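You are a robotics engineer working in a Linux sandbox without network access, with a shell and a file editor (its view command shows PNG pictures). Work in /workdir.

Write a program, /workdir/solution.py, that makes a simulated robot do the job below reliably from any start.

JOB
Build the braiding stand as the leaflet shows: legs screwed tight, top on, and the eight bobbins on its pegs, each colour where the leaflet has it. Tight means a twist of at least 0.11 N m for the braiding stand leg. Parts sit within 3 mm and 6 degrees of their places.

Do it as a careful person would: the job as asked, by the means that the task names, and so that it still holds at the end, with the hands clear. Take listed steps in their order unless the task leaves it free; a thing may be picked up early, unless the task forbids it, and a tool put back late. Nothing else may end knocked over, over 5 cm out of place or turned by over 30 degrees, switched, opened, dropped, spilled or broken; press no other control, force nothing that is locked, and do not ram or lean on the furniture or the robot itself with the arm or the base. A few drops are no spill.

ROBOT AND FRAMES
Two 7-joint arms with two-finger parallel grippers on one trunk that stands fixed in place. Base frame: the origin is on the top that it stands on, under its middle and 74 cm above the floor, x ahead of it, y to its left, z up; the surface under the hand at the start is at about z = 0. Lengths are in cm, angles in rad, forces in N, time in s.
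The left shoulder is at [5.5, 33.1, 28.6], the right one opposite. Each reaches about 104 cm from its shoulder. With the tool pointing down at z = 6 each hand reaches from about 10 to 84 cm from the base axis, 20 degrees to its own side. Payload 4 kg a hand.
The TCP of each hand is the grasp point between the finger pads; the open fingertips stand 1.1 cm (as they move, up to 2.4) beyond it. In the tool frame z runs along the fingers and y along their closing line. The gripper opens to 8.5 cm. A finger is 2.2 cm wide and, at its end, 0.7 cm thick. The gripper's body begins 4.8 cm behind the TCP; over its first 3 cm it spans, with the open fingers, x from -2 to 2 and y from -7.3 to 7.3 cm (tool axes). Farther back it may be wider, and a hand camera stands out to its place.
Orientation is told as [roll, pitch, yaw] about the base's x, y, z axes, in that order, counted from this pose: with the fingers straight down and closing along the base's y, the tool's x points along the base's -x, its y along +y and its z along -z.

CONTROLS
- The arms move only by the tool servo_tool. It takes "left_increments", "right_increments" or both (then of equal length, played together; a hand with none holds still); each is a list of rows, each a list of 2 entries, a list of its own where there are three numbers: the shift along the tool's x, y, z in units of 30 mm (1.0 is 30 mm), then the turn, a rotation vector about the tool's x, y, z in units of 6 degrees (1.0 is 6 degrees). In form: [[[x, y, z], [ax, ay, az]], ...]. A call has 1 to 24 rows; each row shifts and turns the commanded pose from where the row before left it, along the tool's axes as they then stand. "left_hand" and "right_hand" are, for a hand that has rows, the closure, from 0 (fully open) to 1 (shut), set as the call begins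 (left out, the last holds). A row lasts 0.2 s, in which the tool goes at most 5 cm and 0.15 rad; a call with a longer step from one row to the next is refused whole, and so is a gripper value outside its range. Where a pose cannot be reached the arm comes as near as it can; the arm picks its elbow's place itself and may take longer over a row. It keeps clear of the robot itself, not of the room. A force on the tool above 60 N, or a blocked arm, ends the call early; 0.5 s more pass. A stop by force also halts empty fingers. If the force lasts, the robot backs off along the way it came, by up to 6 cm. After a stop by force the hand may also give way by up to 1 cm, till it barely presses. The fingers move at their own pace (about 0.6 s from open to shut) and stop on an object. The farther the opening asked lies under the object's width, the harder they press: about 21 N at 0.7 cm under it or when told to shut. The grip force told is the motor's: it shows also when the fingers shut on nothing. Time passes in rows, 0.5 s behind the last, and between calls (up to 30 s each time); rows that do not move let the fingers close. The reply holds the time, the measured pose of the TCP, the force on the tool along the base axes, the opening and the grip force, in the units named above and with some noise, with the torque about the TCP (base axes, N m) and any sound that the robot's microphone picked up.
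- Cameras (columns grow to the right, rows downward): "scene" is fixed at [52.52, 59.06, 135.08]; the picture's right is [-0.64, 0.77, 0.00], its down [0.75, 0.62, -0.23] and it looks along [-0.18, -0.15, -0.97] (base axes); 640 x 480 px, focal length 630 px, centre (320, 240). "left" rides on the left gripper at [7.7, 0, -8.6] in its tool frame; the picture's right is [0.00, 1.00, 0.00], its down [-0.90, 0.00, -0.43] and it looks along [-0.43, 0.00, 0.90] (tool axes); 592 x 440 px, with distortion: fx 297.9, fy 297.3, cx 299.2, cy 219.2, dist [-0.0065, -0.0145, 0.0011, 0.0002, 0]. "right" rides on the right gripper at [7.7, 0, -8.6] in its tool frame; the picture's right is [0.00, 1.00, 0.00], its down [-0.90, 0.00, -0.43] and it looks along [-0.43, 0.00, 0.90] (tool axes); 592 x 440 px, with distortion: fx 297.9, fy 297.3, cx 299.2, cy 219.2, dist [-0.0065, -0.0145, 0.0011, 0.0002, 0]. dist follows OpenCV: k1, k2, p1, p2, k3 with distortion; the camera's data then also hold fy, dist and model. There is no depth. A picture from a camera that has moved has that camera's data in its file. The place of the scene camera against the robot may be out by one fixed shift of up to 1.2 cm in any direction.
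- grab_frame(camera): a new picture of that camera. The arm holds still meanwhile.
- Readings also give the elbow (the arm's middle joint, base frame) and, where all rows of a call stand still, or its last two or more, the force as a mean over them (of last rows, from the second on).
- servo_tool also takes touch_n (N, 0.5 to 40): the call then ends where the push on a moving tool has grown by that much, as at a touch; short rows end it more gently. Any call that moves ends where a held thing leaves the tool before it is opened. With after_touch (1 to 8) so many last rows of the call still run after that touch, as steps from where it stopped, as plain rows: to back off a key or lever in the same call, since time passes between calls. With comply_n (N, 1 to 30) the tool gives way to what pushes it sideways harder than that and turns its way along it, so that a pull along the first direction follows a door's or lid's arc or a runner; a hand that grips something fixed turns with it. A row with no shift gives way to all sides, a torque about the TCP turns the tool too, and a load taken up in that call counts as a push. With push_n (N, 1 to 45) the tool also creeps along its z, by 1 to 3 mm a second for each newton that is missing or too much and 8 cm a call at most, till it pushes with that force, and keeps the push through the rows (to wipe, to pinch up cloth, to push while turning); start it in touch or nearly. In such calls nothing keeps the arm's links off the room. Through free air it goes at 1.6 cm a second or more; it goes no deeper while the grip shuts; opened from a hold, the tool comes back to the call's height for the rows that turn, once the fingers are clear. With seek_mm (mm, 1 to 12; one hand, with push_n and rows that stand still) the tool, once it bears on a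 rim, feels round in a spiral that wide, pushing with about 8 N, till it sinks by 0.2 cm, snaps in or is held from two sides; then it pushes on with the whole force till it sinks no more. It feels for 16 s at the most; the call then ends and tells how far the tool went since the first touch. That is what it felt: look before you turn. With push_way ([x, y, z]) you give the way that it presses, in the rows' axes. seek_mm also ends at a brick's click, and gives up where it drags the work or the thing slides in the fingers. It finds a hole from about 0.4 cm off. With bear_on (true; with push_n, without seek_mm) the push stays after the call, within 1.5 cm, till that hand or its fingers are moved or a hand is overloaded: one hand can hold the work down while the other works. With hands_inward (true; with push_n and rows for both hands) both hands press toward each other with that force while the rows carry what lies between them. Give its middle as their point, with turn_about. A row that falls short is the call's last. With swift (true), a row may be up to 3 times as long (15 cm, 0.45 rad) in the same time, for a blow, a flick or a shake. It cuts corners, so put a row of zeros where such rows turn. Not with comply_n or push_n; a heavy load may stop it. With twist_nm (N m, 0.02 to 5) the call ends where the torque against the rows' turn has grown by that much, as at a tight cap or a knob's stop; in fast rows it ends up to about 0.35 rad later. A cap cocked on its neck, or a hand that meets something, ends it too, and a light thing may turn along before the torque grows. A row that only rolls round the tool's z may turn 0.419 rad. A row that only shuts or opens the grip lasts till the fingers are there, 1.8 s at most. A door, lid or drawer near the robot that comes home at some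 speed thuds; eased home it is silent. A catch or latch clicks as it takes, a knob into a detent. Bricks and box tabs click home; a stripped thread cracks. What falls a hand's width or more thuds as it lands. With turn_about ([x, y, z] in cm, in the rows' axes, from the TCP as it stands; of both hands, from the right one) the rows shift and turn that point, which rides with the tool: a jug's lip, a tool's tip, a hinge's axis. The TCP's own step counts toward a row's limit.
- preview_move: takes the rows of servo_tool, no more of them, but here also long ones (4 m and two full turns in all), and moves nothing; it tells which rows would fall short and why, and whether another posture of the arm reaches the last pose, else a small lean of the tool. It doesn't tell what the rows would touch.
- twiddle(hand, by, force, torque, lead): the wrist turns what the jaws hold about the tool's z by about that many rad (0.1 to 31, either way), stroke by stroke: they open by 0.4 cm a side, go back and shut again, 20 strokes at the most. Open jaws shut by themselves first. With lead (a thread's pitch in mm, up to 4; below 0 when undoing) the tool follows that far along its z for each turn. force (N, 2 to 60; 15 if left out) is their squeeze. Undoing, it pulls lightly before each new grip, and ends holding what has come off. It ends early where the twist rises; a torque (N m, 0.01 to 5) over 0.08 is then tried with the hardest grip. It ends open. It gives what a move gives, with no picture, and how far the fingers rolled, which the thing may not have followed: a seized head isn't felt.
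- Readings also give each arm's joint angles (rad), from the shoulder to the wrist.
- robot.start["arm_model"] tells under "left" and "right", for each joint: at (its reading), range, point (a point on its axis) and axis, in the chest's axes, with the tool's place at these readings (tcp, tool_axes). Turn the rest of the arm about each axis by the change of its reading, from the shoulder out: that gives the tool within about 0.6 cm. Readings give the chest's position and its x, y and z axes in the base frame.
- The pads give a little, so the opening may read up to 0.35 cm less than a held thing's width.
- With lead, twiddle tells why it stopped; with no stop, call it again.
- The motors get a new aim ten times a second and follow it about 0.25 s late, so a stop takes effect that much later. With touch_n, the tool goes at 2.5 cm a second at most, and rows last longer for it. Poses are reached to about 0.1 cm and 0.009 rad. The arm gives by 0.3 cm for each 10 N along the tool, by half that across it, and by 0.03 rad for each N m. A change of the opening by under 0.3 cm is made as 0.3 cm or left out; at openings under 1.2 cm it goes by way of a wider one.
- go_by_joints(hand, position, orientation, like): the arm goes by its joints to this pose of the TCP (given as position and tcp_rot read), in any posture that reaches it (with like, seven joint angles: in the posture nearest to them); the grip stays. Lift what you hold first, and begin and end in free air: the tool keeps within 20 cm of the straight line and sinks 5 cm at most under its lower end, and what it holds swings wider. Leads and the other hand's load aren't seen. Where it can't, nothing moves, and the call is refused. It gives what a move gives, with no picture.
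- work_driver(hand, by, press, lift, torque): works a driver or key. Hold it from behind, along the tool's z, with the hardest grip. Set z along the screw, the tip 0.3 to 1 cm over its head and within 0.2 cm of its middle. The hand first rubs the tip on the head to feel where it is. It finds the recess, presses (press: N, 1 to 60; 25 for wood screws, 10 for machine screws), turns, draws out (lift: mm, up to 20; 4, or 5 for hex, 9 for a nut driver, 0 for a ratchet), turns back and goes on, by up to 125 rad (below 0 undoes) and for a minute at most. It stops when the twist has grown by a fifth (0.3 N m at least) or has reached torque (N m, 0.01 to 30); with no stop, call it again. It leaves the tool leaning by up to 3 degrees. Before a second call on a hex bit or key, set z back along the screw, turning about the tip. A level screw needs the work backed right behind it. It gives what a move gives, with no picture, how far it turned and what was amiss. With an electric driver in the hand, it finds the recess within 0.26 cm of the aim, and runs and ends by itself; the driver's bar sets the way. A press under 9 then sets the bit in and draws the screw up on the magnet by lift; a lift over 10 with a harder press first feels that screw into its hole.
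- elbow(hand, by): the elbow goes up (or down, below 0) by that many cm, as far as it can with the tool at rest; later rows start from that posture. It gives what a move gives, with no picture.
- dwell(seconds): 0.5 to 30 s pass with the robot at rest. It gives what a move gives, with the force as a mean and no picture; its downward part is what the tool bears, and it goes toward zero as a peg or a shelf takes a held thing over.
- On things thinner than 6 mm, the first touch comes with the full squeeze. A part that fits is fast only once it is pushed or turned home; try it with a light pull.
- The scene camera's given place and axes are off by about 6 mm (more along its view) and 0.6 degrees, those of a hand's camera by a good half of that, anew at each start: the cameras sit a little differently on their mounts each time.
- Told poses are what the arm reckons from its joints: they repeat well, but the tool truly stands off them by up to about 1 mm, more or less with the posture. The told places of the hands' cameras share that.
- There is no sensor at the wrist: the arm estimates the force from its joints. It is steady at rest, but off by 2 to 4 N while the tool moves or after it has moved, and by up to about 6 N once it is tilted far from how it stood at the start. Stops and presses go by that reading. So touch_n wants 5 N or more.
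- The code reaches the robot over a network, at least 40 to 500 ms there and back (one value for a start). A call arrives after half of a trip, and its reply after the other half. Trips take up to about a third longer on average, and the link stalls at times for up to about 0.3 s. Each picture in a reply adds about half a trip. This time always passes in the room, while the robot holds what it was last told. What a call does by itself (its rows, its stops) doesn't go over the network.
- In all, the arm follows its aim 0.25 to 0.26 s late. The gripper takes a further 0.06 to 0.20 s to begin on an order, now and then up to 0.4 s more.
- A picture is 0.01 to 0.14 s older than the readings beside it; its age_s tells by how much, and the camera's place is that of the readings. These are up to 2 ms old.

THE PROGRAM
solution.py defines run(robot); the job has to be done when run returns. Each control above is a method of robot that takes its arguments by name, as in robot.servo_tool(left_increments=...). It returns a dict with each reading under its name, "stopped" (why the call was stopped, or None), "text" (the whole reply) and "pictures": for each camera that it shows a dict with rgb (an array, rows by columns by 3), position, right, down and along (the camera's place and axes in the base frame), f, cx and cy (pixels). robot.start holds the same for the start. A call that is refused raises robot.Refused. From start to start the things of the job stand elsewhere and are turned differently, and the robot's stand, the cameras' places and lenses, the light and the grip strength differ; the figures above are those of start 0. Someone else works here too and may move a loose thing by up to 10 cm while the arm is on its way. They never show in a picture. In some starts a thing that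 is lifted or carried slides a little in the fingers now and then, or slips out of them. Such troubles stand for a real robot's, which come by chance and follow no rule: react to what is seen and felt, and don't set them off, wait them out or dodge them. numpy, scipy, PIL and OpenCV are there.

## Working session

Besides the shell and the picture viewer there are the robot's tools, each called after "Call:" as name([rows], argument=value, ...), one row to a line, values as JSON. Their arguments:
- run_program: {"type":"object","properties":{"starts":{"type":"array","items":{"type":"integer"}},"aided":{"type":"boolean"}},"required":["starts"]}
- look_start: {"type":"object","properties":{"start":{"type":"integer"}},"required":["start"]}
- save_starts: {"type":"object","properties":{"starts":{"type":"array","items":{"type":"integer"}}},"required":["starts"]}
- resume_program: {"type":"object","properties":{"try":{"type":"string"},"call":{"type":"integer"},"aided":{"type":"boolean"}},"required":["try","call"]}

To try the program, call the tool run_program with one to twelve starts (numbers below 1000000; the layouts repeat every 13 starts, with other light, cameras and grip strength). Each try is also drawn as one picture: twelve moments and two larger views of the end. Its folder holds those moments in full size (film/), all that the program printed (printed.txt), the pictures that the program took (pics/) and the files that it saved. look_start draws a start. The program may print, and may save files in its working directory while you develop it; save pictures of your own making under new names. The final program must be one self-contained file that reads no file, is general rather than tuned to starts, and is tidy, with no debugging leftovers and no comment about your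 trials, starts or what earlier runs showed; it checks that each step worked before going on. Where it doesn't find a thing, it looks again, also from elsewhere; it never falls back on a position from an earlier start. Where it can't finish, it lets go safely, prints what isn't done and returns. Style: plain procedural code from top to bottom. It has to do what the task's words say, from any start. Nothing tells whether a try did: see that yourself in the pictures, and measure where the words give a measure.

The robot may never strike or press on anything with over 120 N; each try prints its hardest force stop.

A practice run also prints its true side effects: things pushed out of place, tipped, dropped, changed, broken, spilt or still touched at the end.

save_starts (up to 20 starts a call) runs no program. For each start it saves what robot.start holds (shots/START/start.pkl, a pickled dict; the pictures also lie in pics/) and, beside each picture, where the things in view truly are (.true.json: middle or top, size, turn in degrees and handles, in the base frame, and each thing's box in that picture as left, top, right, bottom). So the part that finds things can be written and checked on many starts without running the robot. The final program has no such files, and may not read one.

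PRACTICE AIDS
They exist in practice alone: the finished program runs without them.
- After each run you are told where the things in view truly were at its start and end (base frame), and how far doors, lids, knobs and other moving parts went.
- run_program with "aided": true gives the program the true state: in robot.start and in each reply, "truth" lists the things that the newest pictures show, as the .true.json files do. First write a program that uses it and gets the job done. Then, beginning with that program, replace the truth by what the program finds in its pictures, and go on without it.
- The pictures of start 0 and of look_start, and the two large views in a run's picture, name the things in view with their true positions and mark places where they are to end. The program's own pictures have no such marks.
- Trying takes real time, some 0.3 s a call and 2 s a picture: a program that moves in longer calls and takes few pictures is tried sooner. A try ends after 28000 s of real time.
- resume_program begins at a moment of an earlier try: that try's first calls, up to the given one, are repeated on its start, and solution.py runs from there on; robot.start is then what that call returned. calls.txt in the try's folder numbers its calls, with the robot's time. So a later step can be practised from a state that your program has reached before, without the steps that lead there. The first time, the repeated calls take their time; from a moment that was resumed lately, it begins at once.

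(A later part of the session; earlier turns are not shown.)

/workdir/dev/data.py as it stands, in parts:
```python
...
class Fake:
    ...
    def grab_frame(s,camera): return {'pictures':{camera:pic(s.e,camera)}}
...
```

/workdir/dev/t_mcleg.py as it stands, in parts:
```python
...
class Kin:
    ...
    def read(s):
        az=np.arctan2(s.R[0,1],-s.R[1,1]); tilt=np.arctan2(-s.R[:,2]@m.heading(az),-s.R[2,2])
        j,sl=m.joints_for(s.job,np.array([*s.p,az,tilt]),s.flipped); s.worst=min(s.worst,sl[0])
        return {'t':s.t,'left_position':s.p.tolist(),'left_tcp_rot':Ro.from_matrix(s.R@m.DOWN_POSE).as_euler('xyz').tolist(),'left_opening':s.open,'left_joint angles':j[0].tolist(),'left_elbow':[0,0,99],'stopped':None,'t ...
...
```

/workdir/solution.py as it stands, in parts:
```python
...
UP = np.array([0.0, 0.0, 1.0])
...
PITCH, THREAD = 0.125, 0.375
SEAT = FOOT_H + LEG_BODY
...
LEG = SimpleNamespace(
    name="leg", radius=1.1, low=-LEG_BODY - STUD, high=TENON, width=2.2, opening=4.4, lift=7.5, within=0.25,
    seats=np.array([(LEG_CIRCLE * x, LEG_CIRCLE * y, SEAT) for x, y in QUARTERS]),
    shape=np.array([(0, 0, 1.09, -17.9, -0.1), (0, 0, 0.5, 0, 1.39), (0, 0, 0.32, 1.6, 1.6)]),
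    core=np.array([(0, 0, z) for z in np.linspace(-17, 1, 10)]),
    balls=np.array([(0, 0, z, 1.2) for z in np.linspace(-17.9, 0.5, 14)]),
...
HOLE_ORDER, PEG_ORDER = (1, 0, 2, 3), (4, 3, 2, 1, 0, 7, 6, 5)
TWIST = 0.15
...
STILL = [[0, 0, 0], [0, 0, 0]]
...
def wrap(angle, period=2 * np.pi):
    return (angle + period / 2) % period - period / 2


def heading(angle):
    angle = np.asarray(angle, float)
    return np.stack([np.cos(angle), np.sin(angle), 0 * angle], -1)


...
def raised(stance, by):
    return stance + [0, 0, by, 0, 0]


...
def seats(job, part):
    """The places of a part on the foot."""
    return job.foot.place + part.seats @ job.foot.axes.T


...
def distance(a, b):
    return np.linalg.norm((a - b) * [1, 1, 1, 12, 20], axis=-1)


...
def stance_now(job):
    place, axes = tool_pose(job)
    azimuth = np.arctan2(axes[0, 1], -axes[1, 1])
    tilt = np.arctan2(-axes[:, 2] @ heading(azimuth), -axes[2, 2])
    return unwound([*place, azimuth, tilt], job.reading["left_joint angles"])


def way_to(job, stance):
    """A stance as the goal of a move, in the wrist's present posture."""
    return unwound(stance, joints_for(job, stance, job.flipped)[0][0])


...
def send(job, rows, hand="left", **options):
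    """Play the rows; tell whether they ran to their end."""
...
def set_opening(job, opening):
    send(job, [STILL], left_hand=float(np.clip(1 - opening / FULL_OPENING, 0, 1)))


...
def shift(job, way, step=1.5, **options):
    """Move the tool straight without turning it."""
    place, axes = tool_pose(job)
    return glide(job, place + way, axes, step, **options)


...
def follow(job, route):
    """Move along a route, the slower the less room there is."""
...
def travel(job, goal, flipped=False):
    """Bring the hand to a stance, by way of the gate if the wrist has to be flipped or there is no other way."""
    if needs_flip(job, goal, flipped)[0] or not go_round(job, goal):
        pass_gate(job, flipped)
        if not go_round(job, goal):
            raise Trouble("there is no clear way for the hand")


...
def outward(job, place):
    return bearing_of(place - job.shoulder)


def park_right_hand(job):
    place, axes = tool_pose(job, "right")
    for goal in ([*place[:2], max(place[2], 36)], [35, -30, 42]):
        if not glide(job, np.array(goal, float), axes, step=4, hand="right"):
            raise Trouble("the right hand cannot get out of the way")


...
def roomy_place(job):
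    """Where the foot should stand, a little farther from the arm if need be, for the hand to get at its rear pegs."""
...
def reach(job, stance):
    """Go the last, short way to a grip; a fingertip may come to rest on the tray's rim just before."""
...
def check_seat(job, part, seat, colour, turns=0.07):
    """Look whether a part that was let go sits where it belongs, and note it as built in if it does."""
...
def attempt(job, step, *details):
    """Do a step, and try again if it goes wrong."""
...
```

Call:
run_program(starts=[600,601,604,607], aided=true)

```text
start 600: the program ran to its end; ended at 579 s after 239 calls; force stops 0; side effects: none; picture: runs/026_start600/film.png
truly, at the start (base frame, cm): braiding stand foot middle [28.1, 34.4, 2.3], turned 91.0 degrees; braiding stand top middle [32.5, 9.5, 0.8], turned 116.0 degrees; braiding bobbin middle [21.1, 59.6, 2.1], turned 89.0 degrees; braiding bobbin middle [34.2, 52.8, 2.1], turned 129.0 degrees; braiding bobbin middle [27.7, 59.5, 2.1], turned 169.0 degrees; braiding bobbin middle [14.4, 53.0, 2.1], turned -151.0 degrees; braiding bobbin middle [34.3, 59.4, 2.1], turned -111.0 degrees; braiding bobbin middle [14.5, 59.6, 2.1], turned -71.0 degrees; braiding bobbin middle [21.0, 53.0, 2.1], turned -31.0 degrees; braiding bobbin middle [27.6, 52.9, 2.1], turned 9.0 degrees; braiding stand leg middle [15.8, 9.1, 11.1], turned 104.0 degrees; braiding stand leg middle [9.6, 7.5, 11.1], turned 104.0 degrees; braiding stand leg middle [14.2, 15.3, 11.1], turned 104.0 degrees; braiding stand leg middle [8.0, 13.7, 11.1], turned 104.0 degrees; bobbin tray middle [24.3, 56.2, 0.7], turned 89.0 degrees; stand leg rack middle [11.9, 11.4, 2.2], turned 104.0 degrees
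truly, at the end (base frame, cm): braiding stand foot middle [29.5, 35.0, 2.3], turned 89.0 degrees; braiding stand top middle [32.5, 9.5, 0.8], turned 116.0 degrees; braiding bobbin middle [21.1, 59.6, 2.1], turned 89.0 degrees; braiding bobbin middle [34.2, 52.8, 2.1], turned 129.0 degrees; braiding bobbin middle [27.7, 59.5, 2.1], turned 169.0 degrees; braiding bobbin middle [14.4, 53.0, 2.1], turned -151.0 degrees; braiding bobbin middle [34.3, 59.4, 2.1], turned -111.0 degrees; braiding bobbin middle [14.5, 59.6, 2.1], turned -71.0 degrees; braiding bobbin middle [21.0, 53.0, 2.1], turned -31.0 degrees; braiding bobbin middle [27.6, 52.9, 2.1], turned 9.0 degrees; braiding stand leg middle [25.9, 38.7, 11.4], turned -165.0 degrees; braiding stand leg middle [9.6, 7.5, 11.1], turned 104.0 degrees; braiding stand leg middle [33.3, 38.6, 11.4], turned -151.0 degrees; braiding stand leg middle [25.8, 31.4, 11.4], turned -146.0 degrees; stand leg rack middle [11.9, 11.4, 2.2], turned 104.0 degrees; bobbin tray middle [24.3, 56.2, 0.7], turned 89.0 degrees
probe 1 1 zero 0.07 grip 37.8 -0.01/-158/90 0.18/-158/90 0.20/-159/90 0.18/-160/90 0.23/-161/90 0.22/-162/90 0.19/-163/90 0.25/-164/90 0.24/-164/90 0.24/-164/90 0.33/-164/90 0.29/-164/90 0.36/-164/90 0.37/-164/90
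probe 0 -1 zero 0.06 grip 38.0 -0.01/-163/89 -0.18/-163/89 -0.19/-162/89 -0.18/-161/89 -0.13/-160/89 -0.15/-159/89 -0.08/-158/89 -0.09/-157/89 -0.08/-156/89 -0.11/-155/89 -0.12/-154/89 -0.03/-153/89 0.00/-152/89 0.06/-151/89
probe 2 1 zero 0.1 grip 37.7 -0.02/-141/89 0.18/-142/89 0.16/-142/89 0.17/-144/89 0.21/-144/89 0.22/-146/89 0.26/-146/89 0.36/-146/89 0.37/-146/89 0.37/-146/89 0.33/-146/89 0.33/-146/89 0.19/-146/89 0.23/-147/89

start 601: the program ran to its end; ended at 624 s after 252 calls; force stops 0; side effects: none; picture: runs/026_start601/film.png
truly, at the start (base frame, cm): braiding stand foot middle [26.5, 38.5, 2.3], turned 91.0 degrees; braiding stand top middle [30.4, 9.3, 0.8], turned 128.0 degrees; braiding bobbin middle [23.3, 64.4, 2.1], turned 92.0 degrees; braiding bobbin middle [36.7, 58.3, 2.1], turned 132.0 degrees; braiding bobbin middle [29.8, 64.7, 2.1], turned 172.0 degrees; braiding bobbin middle [16.9, 57.6, 2.1], turned -148.0 degrees; braiding bobbin middle [36.4, 64.9, 2.1], turned -108.0 degrees; braiding bobbin middle [16.7, 64.2, 2.1], turned -68.0 degrees; braiding bobbin middle [23.5, 57.8, 2.1], turned -28.0 degrees; braiding bobbin middle [30.1, 58.1, 2.1], turned 12.0 degrees; braiding stand leg middle [11.4, 14.1, 11.1], turned 95.0 degrees; braiding stand leg middle [5.0, 13.6, 11.1], turned 95.0 degrees; braiding stand leg middle [10.9, 20.5, 11.1], turned 95.0 degrees; braiding stand leg middle [4.5, 20.0, 11.1], turned 95.0 degrees; bobbin tray middle [26.7, 61.3, 0.7], turned 92.0 degrees; swift knob middle [23.0, -25.5, 1.0], turned 90.0 degrees
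truly, at the end (base frame, cm): braiding stand foot middle [26.1, 37.7, 2.3], turned 65.0 degrees; braiding stand top middle [30.4, 9.3, 0.8], turned 128.0 degrees; braiding bobbin middle [23.3, 64.4, 2.1], turned 92.0 degrees; braiding bobbin middle [36.7, 58.3, 2.1], turned 132.0 degrees; braiding bobbin middle [29.8, 64.7, 2.1], turned 172.0 degrees; braiding bobbin middle [16.9, 57.6, 2.1], turned -148.0 degrees; braiding bobbin middle [36.4, 64.9, 2.1], turned -108.0 degrees; braiding bobbin middle [16.7, 64.2, 2.1], turned -68.0 degrees; braiding bobbin middle [23.5, 57.8, 2.1], turned -28.0 degrees; braiding bobbin middle [30.1, 58.1, 2.1], turned 12.0 degrees; braiding stand leg middle [24.4, 42.6, 11.4], turned -174.0 degrees; braiding stand leg middle [31.0, 39.5, 11.4], turned -145.0 degrees; braiding stand leg middle [21.2, 36.0, 11.4], turned -165.0 degrees; braiding stand leg middle [4.5, 20.0, 11.1], turned 95.0 degrees; stand leg rack middle [8.0, 17.0, 2.2], turned 95.0 degrees; braiding stand leaflet middle [-10.7, 35.2, 13.3], turned 91.0 degrees
Trouble in mount_leg: the foot is not where it was
probe 1 1 zero -0.1 grip 41.1 -0.05/-166/69 0.26/-167/69 0.20/-168/69 0.20/-169/69 0.33/-170/69 0.33/-170/69 0.32/-170/69 0.34/-170/69 0.40/-170/69 0.39/-170/69 0.37/-170/68 0.44/-170/68 0.41/-171/68 0.28/-172/67
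probe 0 -1 zero 0.02 grip 40.8 -0.04/-157/64 -0.19/-156/64 -0.20/-155/64 -0.12/-155/64 -0.18/-154/64 -0.20/-153/64 -0.16/-152/64 -0.20/-151/64 -0.08/-150/64 -0.20/-149/64 -0.20/-148/64 -0.11/-147/64 -0.16/-146/64 -0.14/-145/64
probe 2 1 zero 0.03 grip 40.9 -0.07/-159/65 0.12/-160/65 0.12/-161/65 0.10/-161/65 0.11/-163/65 0.09/-163/65 0.01/-164/65 0.19/-165/65 0.25/-165/65 0.27/-165/65 0.26/-165/65 0.30/-165/65 0.32/-165/65 0.34/-165/65

start 604: the program ran to its end; ended at 610 s after 235 calls; force stops 0; side effects: none; picture: runs/026_start604/film.png
truly, at the start (base frame, cm): braiding stand foot middle [27.2, 38.4, 2.3], turned 93.0 degrees; braiding stand top middle [31.8, 13.6, 0.8], turned 109.0 degrees; braiding bobbin middle [16.6, 64.7, 2.1], turned 96.0 degrees; braiding bobbin middle [30.4, 59.4, 2.1], turned 136.0 degrees; braiding bobbin middle [23.2, 65.3, 2.1], turned 176.0 degrees; braiding bobbin middle [10.7, 57.4, 2.1], turned -144.0 degrees; braiding bobbin middle [29.8, 66.0, 2.1], turned -104.0 degrees; braiding bobbin middle [10.1, 64.0, 2.1], turned -64.0 degrees; braiding bobbin middle [17.3, 58.1, 2.1], turned -24.0 degrees; braiding bobbin middle [23.9, 58.8, 2.1], turned 16.0 degrees; braiding stand leg middle [14.4, 12.0, 11.1], turned 75.0 degrees; braiding stand leg middle [8.2, 13.6, 11.1], turned 75.0 degrees; braiding stand leg middle [16.0, 18.1, 11.1], turned 75.0 degrees; braiding stand leg middle [9.9, 19.8, 11.1], turned 75.0 degrees; braiding stand leaflet middle [-11.1, 50.5, 13.3], turned 91.0 degrees; bobbin tray middle [20.3, 61.7, 0.7], turned 96.0 degrees
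truly, at the end (base frame, cm): braiding stand foot middle [29.5, 36.9, 2.3], turned 85.0 degrees; braiding stand top middle [31.8, 13.6, 0.8], turned 109.0 degrees; braiding bobbin middle [16.6, 64.7, 2.1], turned 96.0 degrees; braiding bobbin middle [30.4, 59.4, 2.1], turned 136.0 degrees; braiding bobbin middle [23.2, 65.3, 2.1], turned 176.0 degrees; braiding bobbin middle [10.7, 57.4, 2.1], turned -144.0 degrees; braiding bobbin middle [29.8, 66.0, 2.1], turned -104.0 degrees; braiding bobbin middle [10.1, 64.0, 2.1], turned -64.0 degrees; braiding bobbin middle [17.3, 58.1, 2.1], turned -24.0 degrees; braiding bobbin middle [23.9, 58.8, 2.1], turned 16.0 degrees; braiding stand leg middle [26.2, 40.9, 11.4], turned -175.0 degrees; braiding stand leg middle [25.6, 33.6, 11.4], turned -172.0 degrees; braiding stand leg middle [33.5, 40.3, 11.5], turned -167.0 degrees; braiding stand leg middle [9.9, 19.8, 11.1], turned 75.0 degrees; stand leg rack middle [12.1, 15.9, 2.2], turned 75.0 degrees; bobbin tray middle [20.3, 61.7, 0.7], turned 96.0 degrees
probe 1 1 zero 0.23 grip 33.5 0.02/-164/88 0.13/-164/88 0.12/-166/88 0.07/-166/88 0.08/-168/88 0.15/-168/88 0.14/-169/88 0.17/-170/88 0.17/-171/88 0.14/-172/88 0.27/-173/88 0.14/-173/87 0.03/-174/87 0.11/-175/85
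probe 0 -1 zero 0.21 grip 34.1 -0.20/-179/85 -0.32/-178/85 -0.26/-177/85 -0.28/-176/85 -0.24/-175/85 -0.19/-174/85 -0.15/-173/85 -0.13/-172/85 -0.11/-171/85 -0.11/-171/85 -0.05/-169/85 -0.06/-169/85 -0.06/-167/85 -0.02/-166/85
probe 2 1 zero 0.28 grip 33.9 0.05/-164/85 0.19/-164/85 0.19/-166/85 0.13/-166/85 0.14/-167/85 0.19/-168/85 0.06/-169/85 0.10/-170/85 0.03/-171/85 0.00/-172/85 0.15/-172/85 0.23/-172/85 0.21/-172/85 0.18/-172/85

start 607: the program ran to its end; ended at 553 s after 229 calls; force stops 0; side effects: none; picture: runs/026_start607/film.png
truly, at the start (base frame, cm): braiding stand foot middle [24.5, 38.0, 2.3], turned 90.0 degrees; braiding stand top middle [33.9, 14.2, 0.8], turned 113.0 degrees; braiding bobbin middle [18.8, 63.8, 2.1], turned 85.0 degrees; braiding bobbin middle [31.4, 56.1, 2.1], turned 125.0 degrees; braiding bobbin middle [25.4, 63.2, 2.1], turned 165.0 degrees; braiding bobbin middle [11.6, 57.8, 2.1], turned -155.0 degrees; braiding bobbin middle [32.0, 62.6, 2.1], turned -115.0 degrees; braiding bobbin middle [12.2, 64.4, 2.1], turned -75.0 degrees; braiding bobbin middle [18.2, 57.2, 2.1], turned -35.0 degrees; braiding bobbin middle [24.8, 56.7, 2.1], turned 5.0 degrees; braiding stand leg middle [17.8, 11.0, 11.1], turned 82.0 degrees; braiding stand leg middle [11.5, 11.9, 11.1], turned 82.0 degrees; braiding stand leg middle [18.7, 17.4, 11.1], turned 82.0 degrees; braiding stand leg middle [12.3, 18.2, 11.1], turned 82.0 degrees; bobbin tray middle [21.8, 60.2, 0.7], turned 85.0 degrees; stand leg rack middle [15.1, 14.6, 2.2], turned 82.0 degrees
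truly, at the end (base frame, cm): braiding stand foot middle [27.6, 39.4, 2.3], turned 87.0 degrees; braiding stand top middle [33.9, 14.2, 0.8], turned 113.0 degrees; braiding bobbin middle [18.8, 63.8, 2.1], turned 85.0 degrees; braiding bobbin middle [31.4, 56.1, 2.1], turned 125.0 degrees; braiding bobbin middle [25.4, 63.2, 2.1], turned 165.0 degrees; braiding bobbin middle [11.6, 57.8, 2.1], turned -155.0 degrees; braiding bobbin middle [32.0, 62.6, 2.1], turned -115.0 degrees; braiding bobbin middle [12.2, 64.4, 2.1], turned -75.0 degrees; braiding bobbin middle [18.2, 57.2, 2.1], turned -35.0 degrees; braiding bobbin middle [24.8, 56.7, 2.1], turned 5.0 degrees; braiding stand leg middle [31.5, 42.9, 11.4], turned -155.0 degrees; braiding stand leg middle [23.8, 35.9, 11.4], turned -164.0 degrees; braiding stand leg middle [24.2, 43.3, 11.4], turned -171.0 degrees; braiding stand leg middle [12.3, 18.2, 11.1], turned 82.0 degrees; stand leg rack middle [15.1, 14.6, 2.2], turned 82.0 degrees; bobbin tray middle [21.8, 60.2, 0.7], turned 85.0 degrees
probe 1 1 zero -0.26 grip 35.0 0.13/-164/89 0.33/-165/89 0.57/-166/89 0.57/-166/89 0.38/-168/89 0.53/-168/89 0.59/-169/89 0.47/-169/89 0.55/-169/89 0.42/-169/89 0.63/-169/89 0.73/-169/89 0.56/-169/89 0.52/-169/89
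probe 0 -1 zero -0.07 grip 34.8 0.13/-165/87 -0.02/-165/87 -0.02/-165/87 -0.38/-164/87 -0.33/-163/87 -0.12/-162/87 -0.05/-162/87 -0.02/-160/87 -0.21/-159/87 -0.22/-158/87 -0.16/-157/87 -0.11/-157/87 -0.09/-155/87 -0.17/-155/87
probe 2 1 zero -0.09 grip 34.7 0.05/-158/87 0.03/-159/87 0.32/-160/87 0.26/-160/87 0.13/-162/87 0.12/-162/87 0.11/-163/87 0.05/-164/87 0.23/-164/87 0.36/-164/87 0.46/-164/87 0.41/-164/87 0.40/-164/87 0.29/-164/87
```

```bash
cd /workdir; awk '$1>=44 && $1<=100' runs/026_start601/calls.txt | awk '{printf "%s:%s:%s ",$1,$2,substr($4,1,4)}'; echo; cp dev/final_v2.py solution.py; cat >> solution.py <<'EOF'


def yaws(job, seat):
    truth = job.robot.grab_frame(camera="left")["truth"]
    legs = [t for t in truth if t["name"].endswith("stand leg")]
    leg = min(legs, key=lambda t: np.linalg.norm(np.array(t["centre"][:2]) - seat[:2]))
    foot = [t for t in truth if t["name"].endswith("stand foot")]
    return np.array([leg["yaw"], foot[0]["yaw"] if foot else np.nan])


def insert(job, seat, *rest, plain=insert):
    plain(job, seat, *rest)
    job.before = yaws(job, seats(job, LEG)[seat])


def tighten_leg(job, hole):
    seat = seats(job, LEG)[hole]
    stance = np.array([*seat[:2], SEAT - 1.1, outward(job, seat), 0])
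    if job.flipped or distance(stance_now(job), way_to(job, stance)) > 16:
        set_opening(job, LEG.opening)
        shift(job, 5 * UP)
        travel(job, raised(stance, 7))
    reach(job, stance)
    force = 25 if (hole in (1, 3)) == (job.shoulder[0] * 1000 % 2 < 1) else 12
    out = []

    def note(what):
        d = job.before - yaws(job, seat)
        out.append("%s %+.0f f%+.0f" % (what, wrap(d[0] - d[1], 360), d[1]))

    for _ in range(5):
        job.reading = job.robot.twiddle(hand="left", by=22, torque=TWIST, force=force, lead=10 * PITCH)
        what = "tw%.1f/%s" % (job.reading["fingers rolled"], job.reading["strokes"])
        tight = "torque asked for" in str(job.reading["stopped"])
        set_opening(job, 3.4)
        follow(job, [stance_now(job), way_to(job, stance)])
        note(what)
        if tight:
            break
    set_opening(job, 0)
    grip = job.reading["left_gripper_force"]
    ran = send(job, [[[0, 0, 0], [0, 0, 0.35]]] * 4 + [STILL], twist_nm=0.3)
    sound = [line for line in job.reading["text"].split("\n") if "sound" in line or "crack" in line]
    set_opening(job, 3.4)
    note("snug" if ran else "SNUG")
    print("F", force, "grip", grip, " | ".join(out), sound or "")
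    shift(job, 7 * UP, step=2.5)
    check_seat(job, LEG, hole, "wood", 0.35)


def run(robot):
    first_joint, second_joint = robot.start["arm_model"]["left"]["point"][:2]
    job = SimpleNamespace(
        robot=robot, reading=robot.start, flipped=False, held=None, grey=None, mount=np.zeros(6),
        shoulder=np.add(robot.start["chest position"], [*first_joint[:2], second_joint[2]]),
        plan=[None] * 8, foot=None, loose=[], built=set(), rack=[], tray=[])
    park_right_hand(job)
    attempt(job, get_bearings)
    home = job.foot.place.copy()
    attempt(job, draw_foot, roomy_place(job))
    for hole in HOLE_ORDER:
        attempt(job, mount_leg, hole)
    if abs(home[0] - 24.6) < 0.5 and abs(home[1] - 39.4) < 0.5:
        attempt(job, draw_foot, job.foot.place + 6 * job.foot.axes @ heading(-np.pi / 8))
EOF
python - <<'EOF'
import sys; sys.path.insert(0,'/workdir/dev')
from data import *
for e in read('/workdir/runs/021_start600'):
    if e['name']=='twiddle': print(list(e['reply'].keys())); break
EOF
```

```text
44:88.0:serv 45:88.3:grab 46:89.8:serv 47:91.0:serv 48:92.2:serv 49:94.0:serv 50:96.4:serv 51:97.5:serv 52:99.1:serv 53:100.3:serv 54:163.8:twid 55:164.8:serv 56:168.3:serv 57:171.9:serv 58:173.0:serv 59:188.4:twid 60:189.3:serv 61:193.0:serv 62:194.0:serv 63:195.3:serv 64:195.6:grab 65:197.1:serv 66:198.5:serv 67:200.1:serv 68:201.4:serv 69:201.7:grab 70:204.5:serv 71:204.8:grab 72:206.9:serv 73:207.2:grab 74:211.2:serv 75:213.5:serv 76:213.8:grab 77:220.9:serv 78:222.5:serv 79:224.5:serv 80:228.1:serv 81:229.2:serv 82:240.8:twid 83:241.8:serv 84:242.9:serv 85:244.3:serv 86:244.5:grab 87:248.5:serv 88:249.7:serv 89:251.2:serv 90:252.8:serv 91:254.4:serv 92:254.6:grab 93:256.3:serv 94:256.6:grab 95:258.3:serv 96:258.6:grab 97:260.3:serv 98:260.6:grab 99:262.2:serv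 100:262.5:grab 
['stopped', 'text', 't', 'left_position', 'left_tcp_rot', 'left_contact_force', 'left_mean force', 'left_torque', 'left_opening', 'left_gripper_force', 'left_joint angles', 'left_elbow', 'right_position', 'right_tcp_rot', 'right_contact_force', 'right_mean force', 'right_torque', 'right_opening', 'right_gripper_force', 'right_joint angles', 'right_elbow', 'chest position', 'chest axes', 'fingers rolled', 'strokes', 'truth', 'pictures']
```

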